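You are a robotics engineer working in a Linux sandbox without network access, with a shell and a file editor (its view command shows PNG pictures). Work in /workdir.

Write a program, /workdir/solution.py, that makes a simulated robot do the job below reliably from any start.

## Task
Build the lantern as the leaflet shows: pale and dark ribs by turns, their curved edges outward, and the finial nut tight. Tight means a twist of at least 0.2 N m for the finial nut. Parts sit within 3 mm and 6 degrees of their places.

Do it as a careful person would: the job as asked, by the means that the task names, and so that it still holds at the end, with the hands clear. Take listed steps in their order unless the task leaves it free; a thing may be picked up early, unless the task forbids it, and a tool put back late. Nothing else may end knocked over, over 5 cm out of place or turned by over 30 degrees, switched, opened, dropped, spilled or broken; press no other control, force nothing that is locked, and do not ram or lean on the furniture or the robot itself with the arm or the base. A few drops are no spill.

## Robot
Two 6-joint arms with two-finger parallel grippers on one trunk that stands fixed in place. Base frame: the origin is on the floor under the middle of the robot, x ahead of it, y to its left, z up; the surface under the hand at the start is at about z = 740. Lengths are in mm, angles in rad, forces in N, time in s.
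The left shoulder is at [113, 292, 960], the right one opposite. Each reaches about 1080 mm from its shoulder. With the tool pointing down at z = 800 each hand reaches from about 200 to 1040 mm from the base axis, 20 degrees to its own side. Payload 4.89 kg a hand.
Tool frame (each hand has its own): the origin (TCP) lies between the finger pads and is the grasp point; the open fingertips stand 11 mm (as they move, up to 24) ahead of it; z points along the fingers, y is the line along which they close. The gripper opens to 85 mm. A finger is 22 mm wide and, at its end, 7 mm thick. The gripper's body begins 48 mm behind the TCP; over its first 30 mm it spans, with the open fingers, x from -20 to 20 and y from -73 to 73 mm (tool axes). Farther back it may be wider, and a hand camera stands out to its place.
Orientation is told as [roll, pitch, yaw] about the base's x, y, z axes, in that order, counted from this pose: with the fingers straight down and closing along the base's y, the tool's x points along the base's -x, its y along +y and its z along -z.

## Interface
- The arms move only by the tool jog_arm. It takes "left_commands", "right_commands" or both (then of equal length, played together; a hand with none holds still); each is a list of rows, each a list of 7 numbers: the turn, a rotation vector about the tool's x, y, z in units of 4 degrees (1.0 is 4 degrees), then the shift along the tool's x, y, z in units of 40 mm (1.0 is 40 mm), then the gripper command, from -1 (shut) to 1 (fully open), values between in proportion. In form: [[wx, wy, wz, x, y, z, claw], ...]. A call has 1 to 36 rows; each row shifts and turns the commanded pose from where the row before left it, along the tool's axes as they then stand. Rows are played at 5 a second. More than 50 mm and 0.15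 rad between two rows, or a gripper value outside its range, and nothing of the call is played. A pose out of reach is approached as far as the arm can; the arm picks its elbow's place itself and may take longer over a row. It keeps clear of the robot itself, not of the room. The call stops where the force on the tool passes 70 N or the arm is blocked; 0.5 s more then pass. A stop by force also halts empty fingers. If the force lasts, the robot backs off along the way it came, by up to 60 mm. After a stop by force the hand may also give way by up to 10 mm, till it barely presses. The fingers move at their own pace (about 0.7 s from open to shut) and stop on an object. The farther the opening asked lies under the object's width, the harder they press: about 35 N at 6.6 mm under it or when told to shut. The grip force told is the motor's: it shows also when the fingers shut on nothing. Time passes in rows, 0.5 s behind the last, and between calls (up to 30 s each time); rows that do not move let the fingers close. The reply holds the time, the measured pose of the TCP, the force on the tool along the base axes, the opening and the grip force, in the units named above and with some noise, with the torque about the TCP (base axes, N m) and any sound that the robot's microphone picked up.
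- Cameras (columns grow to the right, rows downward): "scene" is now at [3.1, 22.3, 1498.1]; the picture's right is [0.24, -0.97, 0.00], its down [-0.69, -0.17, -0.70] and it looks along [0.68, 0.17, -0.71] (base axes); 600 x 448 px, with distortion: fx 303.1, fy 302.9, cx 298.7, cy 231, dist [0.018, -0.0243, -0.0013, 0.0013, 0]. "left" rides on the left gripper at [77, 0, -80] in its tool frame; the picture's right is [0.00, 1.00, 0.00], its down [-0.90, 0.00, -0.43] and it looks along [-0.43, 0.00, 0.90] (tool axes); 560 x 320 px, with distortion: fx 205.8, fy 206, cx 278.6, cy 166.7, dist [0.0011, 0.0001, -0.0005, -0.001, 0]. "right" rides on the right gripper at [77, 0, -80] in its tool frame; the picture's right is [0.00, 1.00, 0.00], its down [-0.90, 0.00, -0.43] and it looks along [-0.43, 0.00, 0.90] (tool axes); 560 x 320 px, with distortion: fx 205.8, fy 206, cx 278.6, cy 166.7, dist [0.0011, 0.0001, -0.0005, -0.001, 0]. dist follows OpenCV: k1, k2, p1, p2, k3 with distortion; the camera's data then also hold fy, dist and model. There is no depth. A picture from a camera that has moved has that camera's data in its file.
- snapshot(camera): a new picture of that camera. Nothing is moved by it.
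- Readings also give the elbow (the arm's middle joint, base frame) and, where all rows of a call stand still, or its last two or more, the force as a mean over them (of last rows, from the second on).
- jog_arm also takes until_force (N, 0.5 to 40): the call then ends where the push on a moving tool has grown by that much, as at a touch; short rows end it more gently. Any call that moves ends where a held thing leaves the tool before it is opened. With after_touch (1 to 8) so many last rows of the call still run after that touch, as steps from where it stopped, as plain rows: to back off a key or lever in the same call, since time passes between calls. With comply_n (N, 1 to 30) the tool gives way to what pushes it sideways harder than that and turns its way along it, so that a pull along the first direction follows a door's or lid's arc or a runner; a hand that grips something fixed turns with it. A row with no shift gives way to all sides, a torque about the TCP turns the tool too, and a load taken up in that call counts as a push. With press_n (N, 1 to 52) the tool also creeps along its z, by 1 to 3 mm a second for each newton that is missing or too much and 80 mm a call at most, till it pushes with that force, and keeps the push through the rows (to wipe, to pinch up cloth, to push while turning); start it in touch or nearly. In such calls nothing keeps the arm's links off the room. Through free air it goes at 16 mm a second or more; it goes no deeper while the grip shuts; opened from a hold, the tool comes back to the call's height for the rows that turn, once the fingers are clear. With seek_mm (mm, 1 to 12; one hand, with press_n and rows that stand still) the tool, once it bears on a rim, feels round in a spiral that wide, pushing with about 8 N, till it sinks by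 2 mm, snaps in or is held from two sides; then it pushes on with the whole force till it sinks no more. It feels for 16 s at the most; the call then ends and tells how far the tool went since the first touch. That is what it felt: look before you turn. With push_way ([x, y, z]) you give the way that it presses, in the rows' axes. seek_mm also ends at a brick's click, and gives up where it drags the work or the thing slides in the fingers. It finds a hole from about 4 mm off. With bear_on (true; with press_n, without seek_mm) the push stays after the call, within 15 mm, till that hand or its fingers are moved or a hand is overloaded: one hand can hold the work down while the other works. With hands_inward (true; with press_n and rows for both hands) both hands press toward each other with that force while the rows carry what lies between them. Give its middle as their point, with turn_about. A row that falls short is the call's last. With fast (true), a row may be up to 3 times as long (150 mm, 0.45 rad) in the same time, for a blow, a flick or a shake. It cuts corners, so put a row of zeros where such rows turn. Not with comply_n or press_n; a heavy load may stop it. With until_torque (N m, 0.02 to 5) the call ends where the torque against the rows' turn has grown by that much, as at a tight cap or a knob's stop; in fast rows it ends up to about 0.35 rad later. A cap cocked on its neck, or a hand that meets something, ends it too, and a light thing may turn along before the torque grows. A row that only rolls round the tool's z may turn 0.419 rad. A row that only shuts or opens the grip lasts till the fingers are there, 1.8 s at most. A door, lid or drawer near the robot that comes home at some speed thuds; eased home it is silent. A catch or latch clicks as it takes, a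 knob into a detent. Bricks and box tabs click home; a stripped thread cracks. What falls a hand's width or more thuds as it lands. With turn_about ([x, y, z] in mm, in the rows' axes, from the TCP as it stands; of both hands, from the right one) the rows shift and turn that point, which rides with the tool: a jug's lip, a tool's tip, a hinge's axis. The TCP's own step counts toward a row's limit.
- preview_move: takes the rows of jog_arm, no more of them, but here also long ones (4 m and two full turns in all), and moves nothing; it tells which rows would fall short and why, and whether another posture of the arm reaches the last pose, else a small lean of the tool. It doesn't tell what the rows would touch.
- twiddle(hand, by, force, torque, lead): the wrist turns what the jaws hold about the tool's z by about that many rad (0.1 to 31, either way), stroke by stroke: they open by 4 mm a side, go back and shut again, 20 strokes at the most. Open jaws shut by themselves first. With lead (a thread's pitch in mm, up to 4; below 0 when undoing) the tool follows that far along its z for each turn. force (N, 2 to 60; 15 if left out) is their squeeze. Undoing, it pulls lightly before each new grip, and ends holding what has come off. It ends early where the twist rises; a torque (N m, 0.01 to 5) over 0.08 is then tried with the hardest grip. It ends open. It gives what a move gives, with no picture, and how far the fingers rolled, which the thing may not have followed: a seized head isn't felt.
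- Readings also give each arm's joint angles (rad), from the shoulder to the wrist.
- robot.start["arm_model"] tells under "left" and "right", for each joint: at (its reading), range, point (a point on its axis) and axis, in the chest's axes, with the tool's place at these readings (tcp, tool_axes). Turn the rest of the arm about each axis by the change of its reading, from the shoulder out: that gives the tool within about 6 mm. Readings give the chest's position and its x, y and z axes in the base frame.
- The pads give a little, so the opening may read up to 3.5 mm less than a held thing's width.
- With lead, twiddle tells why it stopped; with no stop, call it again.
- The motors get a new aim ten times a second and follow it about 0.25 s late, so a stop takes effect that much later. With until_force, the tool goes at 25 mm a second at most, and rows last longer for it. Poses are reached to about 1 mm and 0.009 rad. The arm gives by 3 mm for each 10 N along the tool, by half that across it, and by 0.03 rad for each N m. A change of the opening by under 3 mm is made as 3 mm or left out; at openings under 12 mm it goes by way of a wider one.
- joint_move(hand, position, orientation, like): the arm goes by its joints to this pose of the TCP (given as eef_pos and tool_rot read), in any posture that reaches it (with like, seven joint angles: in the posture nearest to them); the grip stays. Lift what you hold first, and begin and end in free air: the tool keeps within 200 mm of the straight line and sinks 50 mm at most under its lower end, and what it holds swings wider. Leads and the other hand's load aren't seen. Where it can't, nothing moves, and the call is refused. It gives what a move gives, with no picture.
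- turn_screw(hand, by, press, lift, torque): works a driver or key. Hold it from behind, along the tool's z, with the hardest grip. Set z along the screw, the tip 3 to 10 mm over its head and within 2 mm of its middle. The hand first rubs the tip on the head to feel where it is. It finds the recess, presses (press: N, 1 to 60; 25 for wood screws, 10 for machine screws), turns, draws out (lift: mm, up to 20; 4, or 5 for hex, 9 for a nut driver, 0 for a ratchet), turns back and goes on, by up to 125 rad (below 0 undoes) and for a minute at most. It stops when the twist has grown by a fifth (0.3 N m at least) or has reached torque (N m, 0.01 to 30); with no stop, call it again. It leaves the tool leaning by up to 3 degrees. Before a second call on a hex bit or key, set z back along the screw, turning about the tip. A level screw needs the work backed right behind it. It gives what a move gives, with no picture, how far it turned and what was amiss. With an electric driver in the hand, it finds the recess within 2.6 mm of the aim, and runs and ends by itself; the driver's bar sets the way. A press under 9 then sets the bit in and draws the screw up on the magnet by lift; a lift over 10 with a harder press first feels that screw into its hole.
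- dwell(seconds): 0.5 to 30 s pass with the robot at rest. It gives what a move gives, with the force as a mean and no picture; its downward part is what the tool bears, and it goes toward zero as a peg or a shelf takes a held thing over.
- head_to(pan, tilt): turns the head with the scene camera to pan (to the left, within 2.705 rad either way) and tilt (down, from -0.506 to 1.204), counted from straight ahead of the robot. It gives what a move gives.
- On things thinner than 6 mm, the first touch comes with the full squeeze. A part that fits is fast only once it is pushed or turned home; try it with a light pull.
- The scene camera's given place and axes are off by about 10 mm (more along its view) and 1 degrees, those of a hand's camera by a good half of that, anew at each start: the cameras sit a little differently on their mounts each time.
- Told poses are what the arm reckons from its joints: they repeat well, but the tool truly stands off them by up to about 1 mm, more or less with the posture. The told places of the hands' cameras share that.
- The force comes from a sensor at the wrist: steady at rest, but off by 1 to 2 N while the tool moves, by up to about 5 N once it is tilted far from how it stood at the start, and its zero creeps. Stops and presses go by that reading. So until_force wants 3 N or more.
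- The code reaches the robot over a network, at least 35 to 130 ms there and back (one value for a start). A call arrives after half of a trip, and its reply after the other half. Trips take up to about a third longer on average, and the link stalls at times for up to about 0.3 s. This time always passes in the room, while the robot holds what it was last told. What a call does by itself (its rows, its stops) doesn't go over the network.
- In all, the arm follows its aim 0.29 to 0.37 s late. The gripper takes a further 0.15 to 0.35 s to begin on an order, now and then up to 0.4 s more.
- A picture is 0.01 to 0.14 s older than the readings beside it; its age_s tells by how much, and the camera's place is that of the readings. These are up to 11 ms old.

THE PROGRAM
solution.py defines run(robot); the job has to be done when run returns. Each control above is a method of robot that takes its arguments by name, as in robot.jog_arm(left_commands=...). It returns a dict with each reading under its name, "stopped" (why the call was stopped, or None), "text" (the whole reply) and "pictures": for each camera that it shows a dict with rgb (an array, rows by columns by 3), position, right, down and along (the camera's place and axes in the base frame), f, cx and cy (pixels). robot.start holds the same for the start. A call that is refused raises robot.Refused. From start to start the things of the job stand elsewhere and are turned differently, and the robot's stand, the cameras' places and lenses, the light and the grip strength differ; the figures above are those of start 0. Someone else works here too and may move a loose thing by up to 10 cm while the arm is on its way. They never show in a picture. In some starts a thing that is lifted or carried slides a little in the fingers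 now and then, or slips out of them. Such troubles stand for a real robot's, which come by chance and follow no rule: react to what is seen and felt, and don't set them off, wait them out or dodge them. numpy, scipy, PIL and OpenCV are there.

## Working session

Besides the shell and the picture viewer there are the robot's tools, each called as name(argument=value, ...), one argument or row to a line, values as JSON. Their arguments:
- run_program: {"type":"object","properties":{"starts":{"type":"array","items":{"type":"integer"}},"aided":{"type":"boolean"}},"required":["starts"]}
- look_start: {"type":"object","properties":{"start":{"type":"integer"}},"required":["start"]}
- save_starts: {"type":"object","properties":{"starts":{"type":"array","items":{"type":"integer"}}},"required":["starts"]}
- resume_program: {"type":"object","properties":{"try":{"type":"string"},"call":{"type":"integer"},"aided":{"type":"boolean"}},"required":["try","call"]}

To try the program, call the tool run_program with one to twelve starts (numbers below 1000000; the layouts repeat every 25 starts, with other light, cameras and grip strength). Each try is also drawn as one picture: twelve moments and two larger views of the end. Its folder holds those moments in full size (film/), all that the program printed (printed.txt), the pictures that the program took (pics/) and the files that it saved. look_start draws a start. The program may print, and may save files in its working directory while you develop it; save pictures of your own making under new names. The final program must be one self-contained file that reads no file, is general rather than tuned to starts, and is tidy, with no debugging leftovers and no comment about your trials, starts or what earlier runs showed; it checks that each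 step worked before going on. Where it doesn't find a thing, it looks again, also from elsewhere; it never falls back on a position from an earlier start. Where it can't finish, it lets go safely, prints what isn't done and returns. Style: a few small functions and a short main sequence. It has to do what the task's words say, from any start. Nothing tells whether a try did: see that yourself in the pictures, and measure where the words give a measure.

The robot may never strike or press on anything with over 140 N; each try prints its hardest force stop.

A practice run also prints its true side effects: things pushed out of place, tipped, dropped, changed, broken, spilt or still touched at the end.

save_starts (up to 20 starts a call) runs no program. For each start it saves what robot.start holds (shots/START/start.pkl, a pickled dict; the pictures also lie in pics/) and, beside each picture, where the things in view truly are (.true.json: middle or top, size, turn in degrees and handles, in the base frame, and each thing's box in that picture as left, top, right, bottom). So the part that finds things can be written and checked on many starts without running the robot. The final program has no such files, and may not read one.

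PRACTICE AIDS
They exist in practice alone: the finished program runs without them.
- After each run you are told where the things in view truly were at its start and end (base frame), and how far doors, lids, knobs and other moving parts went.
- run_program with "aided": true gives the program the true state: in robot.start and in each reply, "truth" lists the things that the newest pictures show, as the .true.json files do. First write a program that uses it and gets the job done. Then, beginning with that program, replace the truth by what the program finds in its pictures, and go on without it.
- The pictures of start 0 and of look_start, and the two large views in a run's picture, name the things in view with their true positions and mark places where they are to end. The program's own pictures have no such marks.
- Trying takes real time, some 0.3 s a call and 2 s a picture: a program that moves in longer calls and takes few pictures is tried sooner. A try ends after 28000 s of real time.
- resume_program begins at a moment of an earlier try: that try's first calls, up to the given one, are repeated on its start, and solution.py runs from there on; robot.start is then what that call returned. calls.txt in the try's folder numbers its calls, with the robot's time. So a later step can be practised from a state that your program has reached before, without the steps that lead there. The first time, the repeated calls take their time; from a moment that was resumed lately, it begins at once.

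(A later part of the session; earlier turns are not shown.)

```bash
cd /workdir; ls -la . src dev; wc -l src/*.py; cat src/a_geom.py
```

```text
.:
total 60
drwxr-xr-x 10 agent agent  4096 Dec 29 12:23 .
drwxr-xr-x 22 root  root   4096 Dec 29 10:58 ..
drwxr-xr-x  2 agent agent  4096 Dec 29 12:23 __pycache__
drwxr-xr-x  2 agent agent  4096 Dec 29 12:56 dev
drwxr-xr-x  2 agent agent  4096 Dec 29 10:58 pics
drwxr-xr-x 36 agent agent  4096 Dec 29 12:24 runs
drwxr-xr-x 32 agent agent  4096 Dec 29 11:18 shots
-rw-r--r--  1 agent agent 15608 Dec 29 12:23 solution.py
drwxr-xr-x  2 agent agent  4096 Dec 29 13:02 src
drwxr-xr-x  3 agent agent  4096 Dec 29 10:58 start0
drwxr-xr-x  2 agent agent  4096 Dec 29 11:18 v

dev:
total 108
drwxr-xr-x  2 agent agent 4096 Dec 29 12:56 .
drwxr-xr-x 10 agent agent 4096 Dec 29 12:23 ..
-rw-r--r--  1 agent agent 1430 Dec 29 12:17 c1.py
-rw-r--r--  1 agent agent  628 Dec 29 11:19 e1.py
-rw-r--r--  1 agent agent 1277 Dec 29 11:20 e2.py
-rw-r--r--  1 agent agent  819 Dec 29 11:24 e3.py
-rw-r--r--  1 agent agent  944 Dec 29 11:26 e4.py
-rw-r--r--  1 agent agent 2692 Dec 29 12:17 head.py
-rw-r--r--  1 agent agent 1054 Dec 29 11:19 lib.py
-rw-r--r--  1 agent agent  852 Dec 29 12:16 logv.py
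-rw-r--r--  1 agent agent  652 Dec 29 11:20 mont.py
-rw-r--r--  1 agent agent 1965 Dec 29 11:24 mot.py
-rw-r--r--  1 agent agent 1033 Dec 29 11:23 rect.py
-rw-r--r--  1 agent agent  458 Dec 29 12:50 s1.py
-rw-r--r--  1 agent agent  628 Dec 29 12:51 s2.py
-rw-r--r--  1 agent agent 1082 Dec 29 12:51 s3.py
-rw-r--r--  1 agent agent 2850 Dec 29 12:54 s4.py
-rw-r--r--  1 agent agent 1198 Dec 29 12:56 s5.py
-rw-r--r--  1 agent agent 1881 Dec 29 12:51 see.py
-rw-r--r--  1 agent agent 7488 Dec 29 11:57 t1.py
-rw-r--r--  1 agent agent 8292 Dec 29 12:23 t2.py
-rw-r--r--  1 agent agent  961 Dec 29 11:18 tab.py
-rw-r--r--  1 agent agent  401 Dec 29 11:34 truth.py
-rw-r--r--  1 agent agent  263 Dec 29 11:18 up.py

src:
total 60
drwxr-xr-x  2 agent agent  4096 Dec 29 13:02 .
drwxr-xr-x 10 agent agent  4096 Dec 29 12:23 ..
-rw-r--r--  1 agent agent  8659 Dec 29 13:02 a_geom.py
-rw-r--r--  1 agent agent 16041 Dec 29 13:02 b_see.py
-rw-r--r--  1 agent agent 12794 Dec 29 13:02 c_bench.py
-rw-r--r--  1 agent agent  4220 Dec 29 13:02 d_hand.py
  245 src/a_geom.py
  296 src/b_see.py
  258 src/c_bench.py
   98 src/d_hand.py
  897 total
"""Builds the lantern of the leaflet with the left hand.

Lengths are in mm and angles in rad. A pose is a 4x4 matrix. A part's own frame has its origin
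in the middle of its underside and z along its axis; a rib's x points to its curved edge.
"""
from collections import namedtuple
from functools import lru_cache

import cv2
import numpy as np
from scipy import ndimage, sparse
from scipy.spatial.distance import cdist
from scipy.spatial.transform import Rotation

X, Y, Z = np.eye(3)
DEG = np.pi / 180

# The kit: radius and height of the round parts, and the height of their seats over the foot's top.
SIZE = {"puck": (25.5, 17), "ring": (21, 12), "shade": (29.5, 98),
        "crown": (66, 20), "roof": (29, 22), "nut": (13.5, 24)}
SEAT = {"puck": 0, "ring": 17, "shade": 0, "crown": 100, "roof": 120, "nut": 142}
FOOT_HEIGHT, BOARD_HEIGHT = 26, 10
ROD_RADIUS, ROD_TOP = 3.5, 154
BOSS_RADIUS, DISC_HEIGHT = 14, 6
SLOT_CIRCLE = 50
RACKS, RACK_SLOTS = (-255, 255), (-45, 5, 55, 105)
RIB_HEIGHT, RIB_TAB, RIB_SHOULDER = 124, 15, 115

# The left arm: its upright axis at shoulder height, its links and its wrist.
SHOULDER = np.array([60.0, 420.0, 960.0])
UPPER_ARM, FOREARM, WRIST, WRIST_OFFSET, TOOL_LENGTH = 425, 392, 100, 134, 242
TWIST_LIMIT = 2.85
CAMERA = np.array([77.0, 0, -80])
WIDE_OPEN = 85


class Trouble(Exception):
    """A step didn't work."""


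# ---------------------------------------------------------------- poses

def norm(v):
    return np.linalg.norm(v, axis=-1)


def unit(v):
    return np.asarray(v, float) / norm(v)[..., None]


def pose(shift=(0, 0, 0), turn=(0, 0, 0)):
    T = np.eye(4)
    T[:3, :3], T[:3, 3] = Rotation.from_rotvec(np.array(turn, float)).as_matrix(), shift
    return T


def frame(origin, z, x):
    """The pose with this z axis whose x axis comes nearest to x."""
    y = unit(np.cross(z, x))
    T = pose(origin)
    T[:3, :3] = np.c_[np.cross(y, unit(z)), y, unit(z)]
    return T


def inv(T):
    return np.linalg.inv(T)


def apply(T, points):
    return np.asarray(points, float) @ T[:3, :3].T + T[:3, 3]


def turn_of(T):
    return Rotation.from_matrix(T[:3, :3]).as_rotvec()


def tilt_of(direction):
    return np.arccos(np.clip(direction[2], -1, 1))


def up(T, height):
    return pose(Z * height) @ T


def back(T, distance):
    return T @ pose(-Z * distance)


def heading(angle):
    return np.array([np.cos(angle), np.sin(angle), 0.0])


def around(count, shift=0.0):
    angles = (np.arange(count) + shift) * 2 * np.pi / count
    return np.c_[np.cos(angles), np.sin(angles), np.zeros(count)]


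def hand_pose(point, yaw, lean=0.0):
    """The tool at a point, fingers down, then swung toward yaw by lean; its camera lies behind."""
    return pose(point, Z * yaw) @ pose(turn=Y * (np.pi - lean))


# ---------------------------------------------------------------- the arm's shape and reach

def wrist_axes(point, z):
    """The wrist's middle, the normal of the arm's plane and the axis of the fifth joint."""
    middle = point - TOOL_LENGTH * z
    x, y, _ = middle - SHOULDER
    side = heading(np.arctan2(y, x) + np.arcsin(min(1, WRIST_OFFSET / np.hypot(x, y))) + np.pi / 2)
    return middle, side, unit(np.cross(z, side))


def twist_of(T):
    """The angle of the last joint at this pose."""
    fifth = wrist_axes(T[:3, 3], T[:3, 2])[2]
    return np.arctan2(-fifth @ T[:3, 1], -fifth @ T[:3, 0])


def with_twist(point, z, twist):
    return frame(point, z, -wrist_axes(point, z)[2]) @ pose(turn=-Z * twist)


def spare_reach(T):
    """How much farther the arm could stretch at this pose."""
    middle, side, fifth = wrist_axes(T[:3, 3], T[:3, 2])
    return UPPER_ARM + FOREARM - norm(middle - WRIST * fifth + WRIST_OFFSET * side - SHOULDER)


def reachable(T):
    return spare_reach(T) > 5 and abs(twist_of(T)) < TWIST_LIMIT


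def beads(start, end, radius, count):
    """Balls (x, y, z, radius) along a line."""
    return np.c_[np.linspace(start, end, count), np.full(count, radius)]


def block(xs, ys, zs, radius=0.0):
    grid = np.stack(np.meshgrid(xs, ys, zs), -1).reshape(-1, 3)
    return np.c_[grid, np.full(len(grid), radius)]


def arm_balls(T):
    middle, side, fifth = wrist_axes(T[:3, 3], T[:3, 2])
    knee = middle - WRIST * fifth
    end = knee + WRIST_OFFSET * side
    span = min(norm(end - SHOULDER), UPPER_ARM + FOREARM)
    along = unit(end - SHOULDER)
    part = (span ** 2 + UPPER_ARM ** 2 - FOREARM ** 2) / (2 * span)
    elbow = SHOULDER + part * along + np.sqrt(max(0, UPPER_ARM ** 2 - part ** 2)) * np.cross(along, side)
    return np.vstack([beads(middle, knee - 22 * fifth, 43, 7), beads(knee, end + 22 * side, 43, 8),
                      beads(end, elbow, 43, 14)])


def fingertip(gap):
    """How far the fingertips stand ahead of the TCP at this opening."""
    return np.sqrt(57.15 ** 2 - (gap / 2 - 5.4) ** 2) - 32.7


def finger_balls(gap):
    tip, y = fingertip(gap), gap / 2
    one = np.vstack([block([-10, -3, 3, 10], [y + 1, y + 6], tip - np.array([1, 7, 14, 22]), 1),
                     block([-4, 4], [y + 6], tip - np.array([12, 20, 28, 36]), 7),
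                     block([-8, 0, 8], [y + 6, y + 15, y + 24], [tip - 47], 8),
                     beads([0, y + 24, tip - 50], [0, 62, -72 - gap / 4], 8, 7)])
    return np.vstack([one, one * [1, -1, 1, 1]])


BODY_BALLS = np.vstack([block([-10, 0, 10], [-24, -12, 0, 12, 24], [-58], 10),
                        block([-8, 8], [-32, -16, 0, 16, 32], [-74, -90], 12),
                        beads([0, 0, -125], [0, 0, -260], 40, 10),
                        block([-50, -40], [-11, 0, 11], [-91, -104, -118], 8),
                        beads([38, 0, -122], [72, 0, -110], 9, 4), beads([84, -5, -100], [84, 5, -100], 20, 2)])


def part_balls(kind):
    """A carried part as balls in its own frame."""
    if "rib" in kind:
        return block([-10, 4, 17], [0], np.linspace(4, RIB_HEIGHT - 4, 14), 4)
    radius, height = SIZE[kind]
    rim, top = (radius - 3) * around(int(radius)), DISC_HEIGHT if kind == "crown" else height
    return np.vstack([np.c_[rim + Z * z, np.full(len(rim), 3)] for z in np.linspace(3, top - 3, 2 + top // 15)])


def moved(T, balls):
    return np.c_[apply(T, balls[:, :3]), balls[:, 3]]


def hand_balls(poses, gap, load=()):
    """The hand, what it carries and the arm at each of these poses."""
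    balls = np.vstack([BODY_BALLS, finger_balls(gap), *load])
    return np.vstack([part for T in poses for part in (moved(T, balls), arm_balls(T))])


def between(A, B, step=40, angle=0.12):
    """Tool poses from A (left out) to B, such that the last joint keeps within its range."""
    a, b = twist_of(A), twist_of(B)
    swing = norm(A[:3, 2] - B[:3, 2])
    turn = max(norm(turn_of(inv(A) @ B)), abs(b - a)) + swing / 4
    count = int(max(norm(B[:3, 3] - A[:3, 3]) / step, turn / angle)) + 1
    return [with_twist(A[:3, 3] * (1 - s) + B[:3, 3] * s, unit(A[:3, 2] * (1 - s) + B[:3, 2] * s), a + (b - a) * s)
            for s in np.arange(1, count + 1) / count]


# ---------------------------------------------------------------- things to keep clear of

def box(T, low, high):
    """A solid: the way into its own frame, its half sizes, and whether it is round."""
    return inv(T @ pose(np.add(low, high) / 2)), np.subtract(high, low) / 2, False


def drum(T, radius, low, high):
    return box(T, (-radius, -radius, low), (radius, radius, high))[:2] + (True,)


def corners_of(solid, margin):
    to_solid, half, is_round = solid
    rim = around(16) if is_round else around(4, 0.5) * np.sqrt(2)
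    return apply(inv(to_solid), np.vstack([rim + Z, rim - Z]) * (half + margin))


def solids_of(kind, T):
    if "rib" in kind:
        return [box(T, (-14, -3, RIB_TAB), (21, 3, RIB_SHOULDER)), box(T, (-8, -3, 0), (8, 3, RIB_HEIGHT))]
    radius, height = SIZE[kind]
    if kind in ("crown", "roof"):
        return [drum(T, radius, 0, DISC_HEIGHT + (kind == "roof") * 5), drum(T, BOSS_RADIUS, 0, height)]
    return [drum(T, radius, 0, height)]


def distances(balls, solid):
    to_solid, half, is_round = solid
    x, y, z = np.abs(apply(to_solid, balls[:, :3])).T
    out = np.array([np.hypot(x, y) - half[0], z - half[2]] if is_round else [x - half[0], y - half[1], z - half[2]])
    return np.sqrt(np.square(np.maximum(out, 0)).sum(0)) + np.minimum(out.max(0), 0) - balls[:, 3]


def clearance(balls, solids):
    """The least distance between these balls and these solids."""
    return min(distances(balls, solid).min() for solid in solids)


def apart(balls, others):
    """The least distance between two sets of balls."""
    return (cdist(balls[:, :3], others[:, :3]) - balls[:, 3:] - others[:, 3]).min(initial=np.inf)
```

```bash
cd /workdir; cat src/b_see.py
```

```text
# ---------------------------------------------------------------- what the parts look like

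# Colours as red, green and blue over those of the wooden work surface.
WOOD, PALE, BROWN, BURNT = (1, 1, 1), (1.05, 1.08, 1.05), (.56, .46, .43), (.4, .35, .33)
GREY, WHITE, CREAM, DUSK = (.37, .42, .53), (1.16, 1.32, 1.65), (1.25, 1.37, 1.55), (.5, .52, .5)
GREEN, BRASS, PINK, BLACK = (.33, .53, .66), (.95, .85, .42), (.97, .88, .88), (.12, .11, .1)
GILT, YELLOW = (.85, .85, .72), (1.12, 1.24, 1.25)
SIDE_LIGHT = np.array([.6, .55, .47])
CHANNELS = np.array([[1 / 3, 1 / 3, 1 / 3], [-2, 2, 0], [0, -2, 2]])
SMOOTH, RIDGE, GROOVE = (1, 1), (1, 2), (2, 2)


def edges(points, along, normals, colours, seen_with):
    """Rows of a model: a point, the edge's way, the faces to its left and right, and how many must face the eye."""
    columns = [points, along, *normals, *colours, seen_with]
    return np.hstack([np.broadcast_to(c, (len(points), np.shape(c)[-1])) for c in columns])


def turned(*profile):
    """The edges of a turned part, from (radius, height, colour from here on), going up its outside."""
    corners = np.array([p[:2] for p in profile], float)
    ways = unit(np.diff(corners, axis=0))
    rows = []
    for i, (across, rise) in enumerate(ways):
        (r, z), colour = corners[i], profile[i][2]
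        if i:
            out, (across0, rise0) = around(int(8 + r)), ways[i - 1]
            bend = across0 * rise - rise0 * across
            rule = GROOVE if bend < 0 else SMOOTH if 0 < bend < 0.45 else RIDGE
            rows.append(edges(out * r + Z * z, np.cross(Z, out), (out * rise - Z * across, out * rise0 - Z * across0),
                              (colour, profile[i - 1][2]), rule))
        count = int(np.ceil(norm(corners[i + 1] - corners[i]) / 6)) if rise else 0
        for share in (np.arange(count) + 0.5) / max(count, 1):
            r, z = corners[i] * (1 - share) + corners[i + 1] * share
            rows.append(edges(around(40) * r + Z * z, around(40) * across + Z * rise,
                              [around(40, side) * rise - Z * across for side in (-0.5, 0.5)], (colour, colour), SMOOTH))
    return np.vstack(rows)


def outline(corners, face, inside, outside, wall=False):
    """The edges of a polygon that runs anticlockwise on a face; with wall, the face ends there."""
    rows = []
    for a, b in zip(corners, np.roll(corners, -1, 0)):
        count, way = int(np.ceil(norm(b - a) / 7)), unit(b - a)
        points = a + np.outer(np.arange(count) + 0.5, b - a) / count
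        rows.append(edges(points, way, (face, np.cross(way, face) if wall else face), (inside, outside), RIDGE))
    return np.vstack(rows)


def slots(height, face):
    slot = np.array([[-1, -1, 0], [1, -1, 0], [1, 1, 0], [-1, 1, 0]]) * [8.6, 3.4 * face[2], 0] + [SLOT_CIRCLE, 0, height]
    return np.vstack([outline(apply(pose(turn=Z * k * np.pi / 4), slot), face, BLACK, PALE) for k in range(8)])


def rib_model(colour):
    belly = [(21 - 10 * s * s, 65 + 50 * s) for s in np.linspace(-1, 1, 15)]
    shape = [(-8, 0), (8, 0), (8, RIB_TAB), *belly, (8, RIB_SHOULDER), (8, RIB_HEIGHT), (-8, RIB_HEIGHT),
             (-8, RIB_SHOULDER), (-14, RIB_SHOULDER), (-14, RIB_TAB), (-8, RIB_TAB)]
    holes = [around(4)[:, :2] * r * 1.4 + (3, 65 + 13 * k) for k, r in zip(range(-2, 3), (2, 3, 4, 3, 2))]
    rows = []
    for side in (-1, 1):
        on_face = lambda flat: np.insert(np.array(flat, float)[::-side], 1, 3 * side, axis=1)
        rows.append(outline(on_face(shape), Y * side, colour, BURNT, wall=True))
        rows += [outline(on_face(hole), Y * side, BLACK, colour) for hole in holes]
    return np.vstack(rows)


MODELS = {
    "foot": np.vstack([turned((0, -20, BURNT), (66, -20, BURNT), (66, 0, PALE), (ROD_RADIUS, 0, BRASS),
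                              (ROD_RADIUS, ROD_TOP, BRASS), (0, ROD_TOP)), slots(0, Z)]),
    "puck": turned((0, 0, BLACK), (4, 0, GREY), (25.5, 0, GREY), (25.5, 17, GREY), (11, 17, GILT), (8, 17, GREY),
                   (4, 17, BLACK), (0, 17)),
    "ring": turned((0, 0, BURNT), (4, 0, WHITE), (21, 0, WHITE), (21, 12, WHITE), (16.7, 12, YELLOW), (12.5, 12, WHITE),
                   (4, 12, BURNT), (0, 12)),
    "shade": turned((0, 0, DUSK), (26.5, 0, CREAM), (29.5, 0, CREAM), (29.5, 98, CREAM), (26.5, 98, DUSK), (0, 98)),
    "crown": np.vstack([turned((0, 0, PALE), (66, 0, BURNT), (66, DISC_HEIGHT, PALE), (BOSS_RADIUS, DISC_HEIGHT, PINK),
                               (BOSS_RADIUS, 20, PINK), (4, 20, BLACK), (0, 20)), slots(DISC_HEIGHT, Z), slots(0, -Z)]),
    "roof": turned((0, 0, BLACK), (4, 0, GREEN), (29, 0, GREEN), (29, 7, GREEN), (9, 22, GREEN), (4, 22, BLACK), (0, 22)),
    "nut": turned((0, 6, BRASS), (13.3, 6, BRASS), (13.3, 18, BRASS), (12, 20.4, BRASS), (9.5, 22.2, BRASS),
                  (5.5, 23.5, BRASS), (0, 24)),
    "pale rib": rib_model(PALE), "dark rib": rib_model(BROWN)}


# ---------------------------------------------------------------- pictures

class View:
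    """A picture of the hand's camera, its colours counted against the wood in it."""

    def __init__(self, picture, tool, gap, mount):
        self.told = pose(picture["position"])
        self.told[:3, :3] = np.transpose([picture["right"], picture["down"], picture["along"]])
        self.mount, self.lens = mount, picture
        rgb = picture["rgb"].astype(np.float32)
        red, green, blue = rgb.transpose(2, 0, 1)
        wood = rgb[(green > 0.72 * red) & (blue < 0.88 * green) & (blue > 0.45 * red) & (red > np.median(red))]
        self.colour = (rgb / np.median(wood if len(wood) else rgb[0], axis=0) @ CHANNELS.T).astype(np.float32)
        self.tool, self.gap, self.blurs = tool, gap, {}
        self.ignore()

    @property
    def eye(self):
        return self.told @ self.mount

    def project(self, points):
        q, lens = apply(inv(self.eye), points), self.lens
        x, y = (np.clip(q[..., i] / np.maximum(q[..., 2], 1), -2, 2) for i in (0, 1))
        k1, k2, p1, p2 = lens["dist"][:4]
        r2 = x * x + y * y
        grow = 1 + r2 * (k1 + k2 * r2) + 2 * p1 * y + 2 * p2 * x
        return np.stack([(x * grow + p2 * r2) * lens["f"] + lens["cx"], (y * grow + p1 * r2) * lens["fy"] + lens["cy"]], -1)

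    def ignore(self, solids=()):
        """From now on, leaves out the pixels that show the fingers or these solids."""
        tip, y = fingertip(self.gap), self.gap / 2
        pad, link = block([-12, 12], [y - 1, y + 9], [tip + 1, tip - 38]), block([-14, 14], [y, y + 33], [tip - 36, -75])
        hulls = [apply(self.tool, half[:, :3] * [1, side, 1]) for half in (pad, link) for side in (1, -1)]
        self.free = np.ones(self.colour.shape[:2], np.uint8)
        for hull in hulls + [corners_of(solid, 2) for solid in solids]:
            cv2.fillConvexPoly(self.free, cv2.convexHull(np.rint(self.project(hull)).astype(np.int32)), 0)

    def shows(self, pixels):
        return lookup(self.free, pixels) > 0

    def blurred(self, step):
        if step not in self.blurs:
            self.blurs[step] = cv2.GaussianBlur(self.colour, (0, 0), 0.5 * step + 0.2)
        return self.blurs[step]


def lookup(image, pixels):
    """The image's values at any array of pixel places; zero outside it."""
    flat = pixels.reshape(-1, 2).astype(np.float32)
    padded = np.resize(flat, (len(flat) // 1024 + 1, 1024, 2))
    values = cv2.remap(image, padded, None, cv2.INTER_LINEAR).reshape(-1, *image.shape[2:])
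    return values[:len(flat)].reshape(pixels.shape[:-1] + image.shape[2:])


# ---------------------------------------------------------------- fitting a model's edges to pictures

def match(view, model, poses, step, reach=4):
    """Seeks each visible edge point of the model at each pose along its normal, in steps of so many pixels.

    Gives for each: the pose's number, the point and the normal in the part's frame, how far off the edge
    was found (mm), a weight for that, how well the edge shows in place (0 to 1) and how well it should.
    """
    R, origin = poses[:, :3, :3], poses[:, :3, 3]
    eye = np.einsum("hji,hj->hi", R, view.eye[:3, 3] - origin)
    left, right = (eye @ n.T > (n * model[:, :3]).sum(1) for n in (model[:, 6:9], model[:, 9:12]))
    count = left.astype(np.int8) + right
    k, i = np.nonzero((count >= model[:, 18]) & (count <= model[:, 19]))
    world = lambda local: np.einsum("nij,nj->ni", R[k], local) + origin[k]
    pixel = view.project(world(model[i, :3]))
    shown = view.shows(pixel)
    k, i, pixel = k[shown], i[shown], pixel[shown]
    row = model[i]
    point, ray = row[:, :3], row[:, :3] - eye[k]
    across = np.cross(row[:, 3:6], unit(ray))
    normal = unit(across + 1e-9)
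    way = view.project(world(point + normal)) - pixel
    lit = lambda n, colour: colour * (SIDE_LIGHT + (1 - SIDE_LIGHT) * (R[k, 2] * n).sum(1, keepdims=True))
    contrast = (np.where(left[k, i, None], lit(row[:, 6:9], row[:, 12:15]), WOOD)
                - np.where(right[k, i, None], lit(row[:, 9:12], row[:, 15:18]), WOOD)) @ CHANNELS.T
    contrast[:, 0] -= np.clip(contrast[:, 0], -0.15, 0.15)
    size = norm(contrast) + 0.05
    places = np.arange(-reach - 1, reach + 2) * step
    colours = lookup(view.blurred(step), pixel[:, None] + unit(way + 1e-9)[:, None] * places[:, None])
    profile = np.einsum("nsc,nc->ns", colours, contrast / size[:, None] ** 2)
    rise = profile[:, 2:] - profile[:, :-2]
    strength = np.clip(rise / (0.2 * min(step, 2)), 0, 1)
    best = np.argmax(np.sqrt(np.clip(rise, 0, 1)) / (1 + (np.arange(-reach, reach + 1) / (1.5 * reach)) ** 2), 1)
    n, middle = np.arange(len(k)), np.clip(best, 1, 2 * reach - 1)
    a, b, c = (rise[n, middle + d] for d in (-1, 0, 1))
    off = middle - reach + np.clip((c - a) / np.maximum(2 * (2 * b - a - c), 1e-6), -1, 1)
    due = norm(across) * np.minimum(size / 0.5, 1)
    weight = due * strength[n, best] / (1 + (off / 2) ** 2) * (norm(way) / step) ** 2
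    return k, point, normal, off * step / (norm(way) + 1e-6), weight, strength[:, reach] / (1 + (off / 2) ** 2), due


def sums(k, count, values):
    return sparse.csr_matrix((np.ones(len(k)), (k, np.arange(len(k)))), (count, len(k))) @ values


def fit(kind, views, starts, steps=(2, 2, 1, 1, 1), slack=(30, 30, 30, 0.5, 0.5, 0.5), thin=1):
    """Draws each start pose onto the edges in the views; slack is how far it may well shift and turn."""
    poses, centre = np.array(starts, float).reshape(-1, 4, 4), middle_of(kind)
    stiff, gone = np.diag(1 / np.square(slack)), np.zeros((len(poses), 6))
    for step in steps:
        k, point, normal, off, weight = map(np.concatenate, list(zip(*(match(v, MODELS[kind][::thin], poses, step)
                                                                       for v in views)))[:5])
        rows = np.c_[normal, np.cross(point - centre, normal), off]
        total = sums(k, len(poses), ((weight[:, None] * rows[:, :6])[:, :, None] * rows[:, None]).reshape(-1, 42))
        total = total.reshape(-1, 6, 7)
        change = np.linalg.solve(total[..., :6] + stiff, (total[..., 6] - gone @ stiff)[..., None])[..., 0]
        move = np.tile(np.eye(4), (len(poses), 1, 1))
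        move[:, :3, :3] = Rotation.from_rotvec(change[:, 3:]).as_matrix()
        move[:, :3, 3] = centre + change[:, :3] - move[:, :3, :3] @ centre
        poses, gone = poses @ move, gone + change
    return poses


def likeness(kind, views, poses, step=1, thin=1):
    """The share of the model's edges that the views show at each pose; lower where little of it is in view."""
    poses = np.reshape(poses, (-1, 4, 4))
    k, *_, shown, due = map(np.concatenate, zip(*(match(v, MODELS[kind][::thin], poses, step, 2) for v in views)))
    return sums(k, len(poses), shown * due) / (sums(k, len(poses), due) + 5 * len(views) / thin)


def middle_of(kind):
    return Z * (0 if kind == "foot" else RIB_HEIGHT / 2 if "rib" in kind else SIZE[kind][1] / 2)


def calibrate(views, foot):
    """Fits the foot's pose and the camera's true place on its mount, which all views share."""
    mount = views[0].mount
    stiff = np.diag(1 / np.square([50, 50, 50, 1e-4, 1e-4, 1, 10, 10, 10, 0.02, 0.02, 0.02]))
    for step in (3, 3, 2, 2, 2, 1, 1, 1, 1):
        A, b = stiff.copy(), np.zeros(12)
        for view in views:
            _, point, normal, off, weight, *_ = match(view, MODELS["foot"], foot[None], step)
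            to_eye = inv(view.eye) @ foot
            seen, facing = apply(to_eye, point), normal @ to_eye[:3, :3].T
            rows = np.c_[normal, np.cross(point, normal), -facing, -np.cross(seen, facing)]
            A, b = A + rows.T * weight @ rows, b + rows.T * weight @ off
        change = np.linalg.solve(A, b)
        foot = foot @ pose(change[:3], Z * change[5])
        mount[:] = mount @ pose(change[6:9], change[9:])
        for view in views:
            view.ignore()
    return foot


# ---------------------------------------------------------------- searching for a part

def busy(views, points):
    """How much of an edge the views show near each point."""
    total = count = 0
    for view in views:
        slope = np.sqrt(np.square(np.gradient(view.blurred(1), axis=(0, 1))).sum((0, 3)))
        pixels = view.project(points)
        near = cv2.GaussianBlur(np.clip(slope / 0.04 - 0.7, 0, 1) * view.free, (0, 0), 3)
        total, count = total + np.sqrt(lookup(near, pixels)), count + view.shows(pixels)
    return total / (count + 0.5)


def lies(kind, tips):
    """The part's poses over a spot of a level surface, tipped by these angles, in all directions."""
    spins = {"foot": (0, 15, 30), "crown": (0, 15, 30)}.get(kind, (0, 90, 180, 270) if "rib" in kind else (0,))
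    poses = []
    for tip in tips:
        count = max(1, round(np.sin(tip * DEG) * (16 if "rib" in kind or kind == "shade" else 8)))
        for turn in np.arange(count) * 2 * np.pi / count:
            for spin in spins:
                T = pose(turn=Z * turn) @ pose(turn=X * tip * DEG) @ pose(turn=Z * spin * DEG) @ pose(-middle_of(kind))
                poses.append(pose(-Z * apply(T, MODELS[kind][:, :3])[:, 2].min()) @ T)
    return np.array(poses)


def flipped(kind, T):
    return T @ pose(2 * middle_of(kind), X * np.pi)


def search(kind, views, spots, tips, tries):
    """The likeliest poses of a part that rests somewhere near these spots, best first, and their likeness."""
    turns = lies(kind, tips)
    sharp = MODELS[kind][MODELS[kind][:, 19] == 2, :3]
    marks = np.array([apply(T, sharp[np.linspace(0, len(sharp) - 1, 13).astype(int)]) for T in turns])
    promise = busy(views, spots[:, None, None] + marks).mean(2)
    at, way = np.unravel_index(np.argsort(-promise, axis=None)[:tries], promise.shape)
    poses = turns[way]
    poses[:, :3, 3] += spots[at]
    thin = 7 if len(MODELS[kind]) > 500 else 3
    poses = np.concatenate([fit(kind, views, batch, (3, 3, 2), (20, 20, 20, 0.1, 0.1, 0.1), thin)
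                            for batch in np.array_split(poses, len(poses) // 500 + 1)])
    poses = fit(kind, views, poses[np.argsort(-likeness(kind, views, poses, 2, thin))[:40]])
    score = likeness(kind, views, poses)
    return poses[np.argsort(-score)], np.sort(score)[::-1]


def levelled(kind, T):
    """The nearest pose in which the part would rest on a level surface."""
    axis = T[:3, np.argmax(np.abs(T[2, :3]))] if "rib" in kind else T[:3, 2]
    if tilt_of(np.abs(axis)) > 45 * DEG:
        axis = unit(Z - axis * axis[2])
    middle = apply(T, middle_of(kind))
    return pose(middle, np.cross(axis * np.sign(axis[2]), Z)) @ pose(-middle) @ T


def refine(kind, views, T):
    """The pose near T, either way up, that the views show best, and its likeness; a level one is favoured."""
    poses = fit(kind, views, [T] if kind == "shade" else [T, flipped(kind, T)])
    best = poses[np.argmax(likeness(kind, views, poses))]
    level = fit(kind, views, levelled(kind, best), (1, 1), (9, 9, 9, 1e-3, 1e-3, 1e-3))[0]
    free_score, level_score = likeness(kind, views, [best, level])
    return (level, level_score) if level_score > free_score - 0.02 else (best, free_score)
```

```bash
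cd /workdir; cat src/c_bench.py
```

```text
# ---------------------------------------------------------------- what is where

class Part:
    """A loose part, where it was last seen or put, and whether that has been checked."""

    def __init__(self, kind, T, sure=False):
        self.kind, self.pose, self.sure = kind, T, sure

    @property
    def middle(self):
        return apply(self.pose, middle_of(self.kind))


class Bench:
    """The kit's board (x along it, y away from the robot, z = 0 on its top) and all that is on and around it."""

    GRID = np.moveaxis(np.mgrid[-500:521:10, -100:471:10, -BOARD_HEIGHT:271:10], 0, -1)

    def __init__(self, foot, board):
        self.foot, self.board, self.parts = foot, board, []
        self.racks = [box(board, (u - 13, -65, 0), (u + 13, 125, 16)) for u in RACKS]
        self.flats = [box(board, (-900, -900, -200), (900, 900, -BOARD_HEIGHT)),
                      box(board, (-340, -105, -BOARD_HEIGHT), (340, 175, 0))]
        self.to_clutter = np.full(self.GRID.shape[:3], 999.0)
        self.right_hand = np.zeros((0, 4))

    def surfaces(self):
        return self.flats + [drum(self.foot, 66, -FOOT_HEIGHT, 0)]

    def things(self, but=None):
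        clips = [box(self.board @ pose(turn=Z * a * DEG), (66, -10, 0), (74, 10, 16)) for a in (45, 135, 225, 315)]
        parts = [solid for part in self.parts if part is not but for solid in solids_of(part.kind, part.pose)]
        return self.racks + clips + [drum(self.foot, ROD_RADIUS, 0, ROD_TOP)] + parts

    def room(self, balls, but=None):
        """How far these balls are from all things but one part, the surfaces aside."""
        cells = (apply(inv(self.board), balls[:, :3]) - self.GRID[0, 0, 0]) / 10
        clutter = ndimage.map_coordinates(self.to_clutter, cells.T, order=0, cval=999) - balls[:, 3]
        return min(clearance(balls, self.things(but)), clutter.min(), apart(balls, self.right_hand))

    def carve(self, views):
        """Maps what else stands on the table: columns in which no view sees through to bare wood."""
        wood = seen = False
        for view in views:
            view.ignore(self.things())
            light, green, blue = view.blurred(1).transpose(2, 0, 1)
            bare = ndimage.binary_erosion((light > 0.45) & (abs(green) < 0.2) & (abs(blue) < 0.25)) * view.free
            pixels = view.project(apply(self.board, self.GRID))
            wood, seen = wood | (lookup(bare, pixels) > 0), seen | view.shows(pixels[:, :, :1])
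        ground = np.c_[apply(self.board, self.GRID[:, :, 0].reshape(-1, 3)), np.full(seen.size, 20)]
        known = np.min([distances(ground, solid) for solid in self.flats[1:] + self.things()], 0) < 0
        filled = np.logical_and.accumulate(~wood & seen & ~known.reshape(seen.shape), 2)
        if filled.any():
            self.to_clutter = ndimage.distance_transform_edt(~filled, 10) - 10

    def spots(self, step=20, wide=False):
        """Points on the table, the board and the foot."""
        reach = 1.6 if wide else 1
        points = apply(self.board, block(np.arange(-400 * reach, 401 * reach, step), np.arange(-140, 341, step), [-4])[:, :3])
        points[norm((points - self.foot[:3, 3])[:, :2]) < 66, 2] = self.foot[2, 3]
        return points

    def free_spots(self, part):
        """Places on the board where the part could be set down, the roomiest first."""
        radius = 66 if "rib" in part.kind else SIZE[part.kind][0]
        points = apply(self.board, block(np.arange(-200, 201, 20), np.arange(-80 + radius, 161 - radius, 20), [0])[:, :3])
        balls = np.c_[points + Z * 15, np.full(len(points), radius)]
        room = np.min([distances(balls, solid) for solid in self.surfaces()[2:] + self.things(part)], 0)
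        order = np.argsort(norm(points - SHOULDER) / 10 - np.minimum(room, 50))
        return points[order[room[order] > 10]]

    def seats(self, part):
        """The poses that the part may take in the lantern."""
        turns = [self.foot @ pose(turn=Z * k * np.pi / 4) for k in range(8)]
        if "rib" not in part.kind:
            seats = [up(T, SEAT[part.kind]) for T in turns]
            return seats + [flipped(part.kind, T) for T in seats if part.kind == "shade"]
        slots = [T @ pose([SLOT_CIRCLE, 0, -RIB_TAB]) for T in turns[part.kind == "pale rib"::2]]
        return [T for T in slots if not any(same_place(other.kind, other.pose, T, 6) for other in self.parts
                                            if other is not part and "rib" in other.kind)]

    def seated(self, part):
        return any(same_place(part.kind, part.pose, T, 3) for T in self.seats(part))


def same_place(kind, A, B, within):
    """Whether two poses of a part differ by less than so many mm, and twice as many degrees."""
    D = inv(A) @ B
    turn = norm(turn_of(D)) if "rib" in kind else tilt_of(D[:3, 2])
    return norm(apply(D, middle_of(kind)) - middle_of(kind)) < within and turn < 2 * within * DEG


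# ---------------------------------------------------------------- planning grips and paths

Grip = namedtuple("Grip", "pose width cost")  # The pose is the tool's in the part's frame.
APPROACH, LIFT, HOVER, SLIDE = 60, 45, 26, 20
LEANS = np.arange(-50, 51, 10) * DEG
FINGERTIP_HEIGHTS = {"puck": (2, 6), "ring": (2, 5), "shade": (70,), "crown": (8, 11), "roof": (1.5, 3), "nut": (2, 6)}


def grips_at(floor, width, cost, leans=LEANS, corner=9):
    """Grips that close along the y of the frame floor, with the pads' lowest corner in its xy plane."""
    for lean in leans:
        x = corner * np.clip(lean / 0.45, -1, 1)
        tips = hand_pose(Z * (11 - abs(x)) * abs(np.sin(lean)), 0, lean)
        yield Grip(floor @ tips @ pose([-x, 0, -fingertip(width)]), width, cost)


def rib_grips():
    floors = [(frame([0, 0, 97], Z, X), 6, 0), (frame([0, 0, 27], -Z, X), 6, 4)]
    for side in (1, -1):
        floors += [(frame([3.5 - side * 2, 0, z], X * side, Z), 6, 2) for z in (25, 62, 85, 105)]
        for z in (30, 50, 65, 82, 97):
            belly = 21 - 10 * ((z - 65) / 50) ** 2
            floors.append((frame([(belly - 14) / 2, -1.7 * side, z], Y * side, Z), belly + 14, abs(z - 75) / 5))
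    for floor, width, cost in floors:
        for turn in (0, np.pi):
            yield from grips_at(floor @ pose(turn=Z * turn), width, cost, corner=9 * (width > 6))


def round_grips(kind):
    width = 2 * (BOSS_RADIUS if kind == "crown" else SIZE[kind][0])
    heights = FINGERTIP_HEIGHTS[kind]
    for turn in np.arange(24) * 15 * DEG:
        spin = pose(turn=Z * turn)
        for cost, height in enumerate(heights):
            yield from grips_at(up(spin, height), width, 5 * cost, corner=4 if kind == "nut" else 9)
        if kind == "crown":
            continue
        if kind != "shade":
            yield from grips_at(flipped(kind, spin) @ pose(Z * 2), width, 0, LEANS[1::2])
        else:
            yield from grips_at(flipped(kind, spin) @ pose(Z * heights[0]), width, 0)
        for along in (Z, -Z):
            yield from grips_at(spin @ frame(middle_of(kind) - 8 * X, X, along), width, 5, [0])


@lru_cache(None)
def grips_of(kind):
    return list(rib_grips() if "rib" in kind else round_grips(kind))


def strain(T):
    """What speaks against a tool pose: leaning, and a last joint near its limit."""
    return tilt_of(-T[:3, 2]) / (4 * DEG) + twist_of(T) ** 2


def in_reach(T, rise):
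    return tilt_of(-T[:3, 2]) < 56 * DEG and all(map(reachable, (T, back(T, APPROACH), up(T, rise))))


def room_for(bench, part, T, width, opening, rise):
    """The room that the hand has at T, coming open along its fingers and leaving shut upward, or the other way round."""
    balls = np.vstack([hand_balls([back(T, d) for d in (0, 15, 35, APPROACH)], opening),
                       hand_balls([up(T, h) for h in np.linspace(0, rise, 2 + int(rise / 35))], width)])
    return bench.room(balls, part) if clearance(balls, bench.surfaces()) > -0.3 else -1


def picks(bench, part, grips):
    """The grips by which the part can be taken where it is, with the opening to come with, the best first."""
    found = []
    for grip in sorted(grips, key=lambda grip: grip.cost + strain(part.pose @ grip.pose)):
        T = part.pose @ grip.pose
        cost = grip.cost + strain(T)
        while found and found[0][0] <= cost:
            yield found.pop(0)[1:]
        for spare, extra in ((20, 0), (9, 10)) if in_reach(T, LIFT) else ():
            opening = min(grip.width + spare, WIDE_OPEN)
            room = room_for(bench, part, T, grip.width, opening, LIFT)
            if room > 1.5 and clearance(hand_balls([T], opening), solids_of(part.kind, part.pose)) > 0.5:
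                found.append((cost + extra + max(0, 14 - room), grip, opening))
                found.sort(key=lambda entry: entry[0])
                break
    yield from (entry[1:] for entry in found)


def depth_of(bench, kind, target):
    """How far a part has to go straight down to reach this place."""
    if not norm((target - bench.foot)[:2, 3]) < 66:
        return 0
    return RIB_TAB if "rib" in kind else ROD_TOP - SEAT[kind]


def best_place(bench, part, grip, targets):
    """Of these places for the part, one where the hand can put it with this grip, or None."""
    reach = lambda target: norm(target[:2, 3] - part.pose[:2, 3]) / 20
    for target in sorted(targets, key=lambda target: strain(target @ grip.pose) + reach(target)):
        T, rise = target @ grip.pose, depth_of(bench, part.kind, target) + HOVER
        if in_reach(T, rise) and room_for(bench, part, T, grip.width, release_gap(grip), rise) > 2.5:
            return target
    return None


def release_gap(grip):
    return min(grip.width + 14, WIDE_OPEN)


def lifted(T, height):
    """The pose raised to this height, and drawn in as far as the arm needs."""
    T = up(T, max(0, height - T[2, 3]))
    while spare_reach(T) < 10:
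        T = pose(5 * unit((SHOULDER - T[:3, 3]) * [1, 1, 0])) @ T
    return T


def detours(bench, A, B):
    """Ways from A to B: straight, round the lantern, then ever higher."""
    low, middle = max(A[2, 3], B[2, 3]), between(A, B, 1e9, 0.5)
    yield [B]
    for height in low + np.array([0, 25, 50, 85, 125, 175, 230]):
        a, b = lifted(A, height), lifted(B, height)
        yield [a, b, B]
        corners = [np.r_[bench.foot[:2, 3] + radius * way[:2], height] for radius in (125, 170) for way in around(12)]
        length = lambda corner: norm(corner - a[:3, 3]) + norm(corner - b[:3, 3])
        for corner in sorted(corners, key=length)[:8] if height < low + 30 else ():
            yield [a, pose(corner - middle[len(middle) // 2][:3, 3]) @ middle[len(middle) // 2], b, B]


def clear_path(bench, A, B, gap, part=None, load=()):
    """The first of the detours that keeps the hand and its load well clear of everything."""
    def room(poses):
        balls = hand_balls(poses, gap, load)
        return min(bench.room(balls, part), clearance(balls, bench.surfaces()))

    for margin in (14, 5):
        near_a, near_b = room([A]) - 2, room([B]) - 2
        for path in detours(bench, A, B):
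            poses = [T for ends in zip([A] + path, path) for T in between(*ends, 12, 0.08)]
            needs = [min(margin, near_a + 0.1 * norm((T - A)[:3, 3]), near_b + 0.1 * norm((T - B)[:3, 3])) for T in poses]
            order = np.argsort(np.arange(len(poses)) % 5, kind="stable")
            if all(spare_reach(poses[i]) > 2 and room([poses[i]]) > needs[i] for i in order):
                return path
    raise Trouble("no clear way for the hand")


def viewpoint(target, yaw, slant, distance):
    """The tool pose from which the camera has the target in the part of its picture that the fingers leave free."""
    camera = target - distance * hand_pose(target, yaw, slant)[:3, 2]
    return hand_pose(camera, yaw, slant - 12 * DEG) @ pose(-CAMERA)


def close_viewpoint(bench, part, now, taken):
    """A free pose with a clear sight of the part, from another side than the views already taken."""
    options = []
    for yaw in np.arange(12) * 30 * DEG:
        for slant, distance in ((25, 250), (40, 260), (50, 300), (12, 300), (30, 330)):
            T = viewpoint(part.middle, yaw, slant * DEG, distance)
            way = unit(apply(T, CAMERA) - part.middle)
            if reachable(T):
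                alike = max([way @ unit(view.eye[:3, 3] - part.middle) - 0.75 for view in taken] + [0])
                hidden = -clearance(beads(part.middle + way * 20, part.middle + way * 200, 15, 12), bench.things(part))
                options.append((abs(twist_of(T) - twist_of(now)) + 25 * alike + distance / 50 + max(0, hidden) / 3, T))
    for _, T in sorted(options, key=lambda option: option[0]):
        if bench.room(hand_balls([T], WIDE_OPEN)) > 25:
            return T
    raise Trouble(f"no place to look at the {part.kind} from")
```

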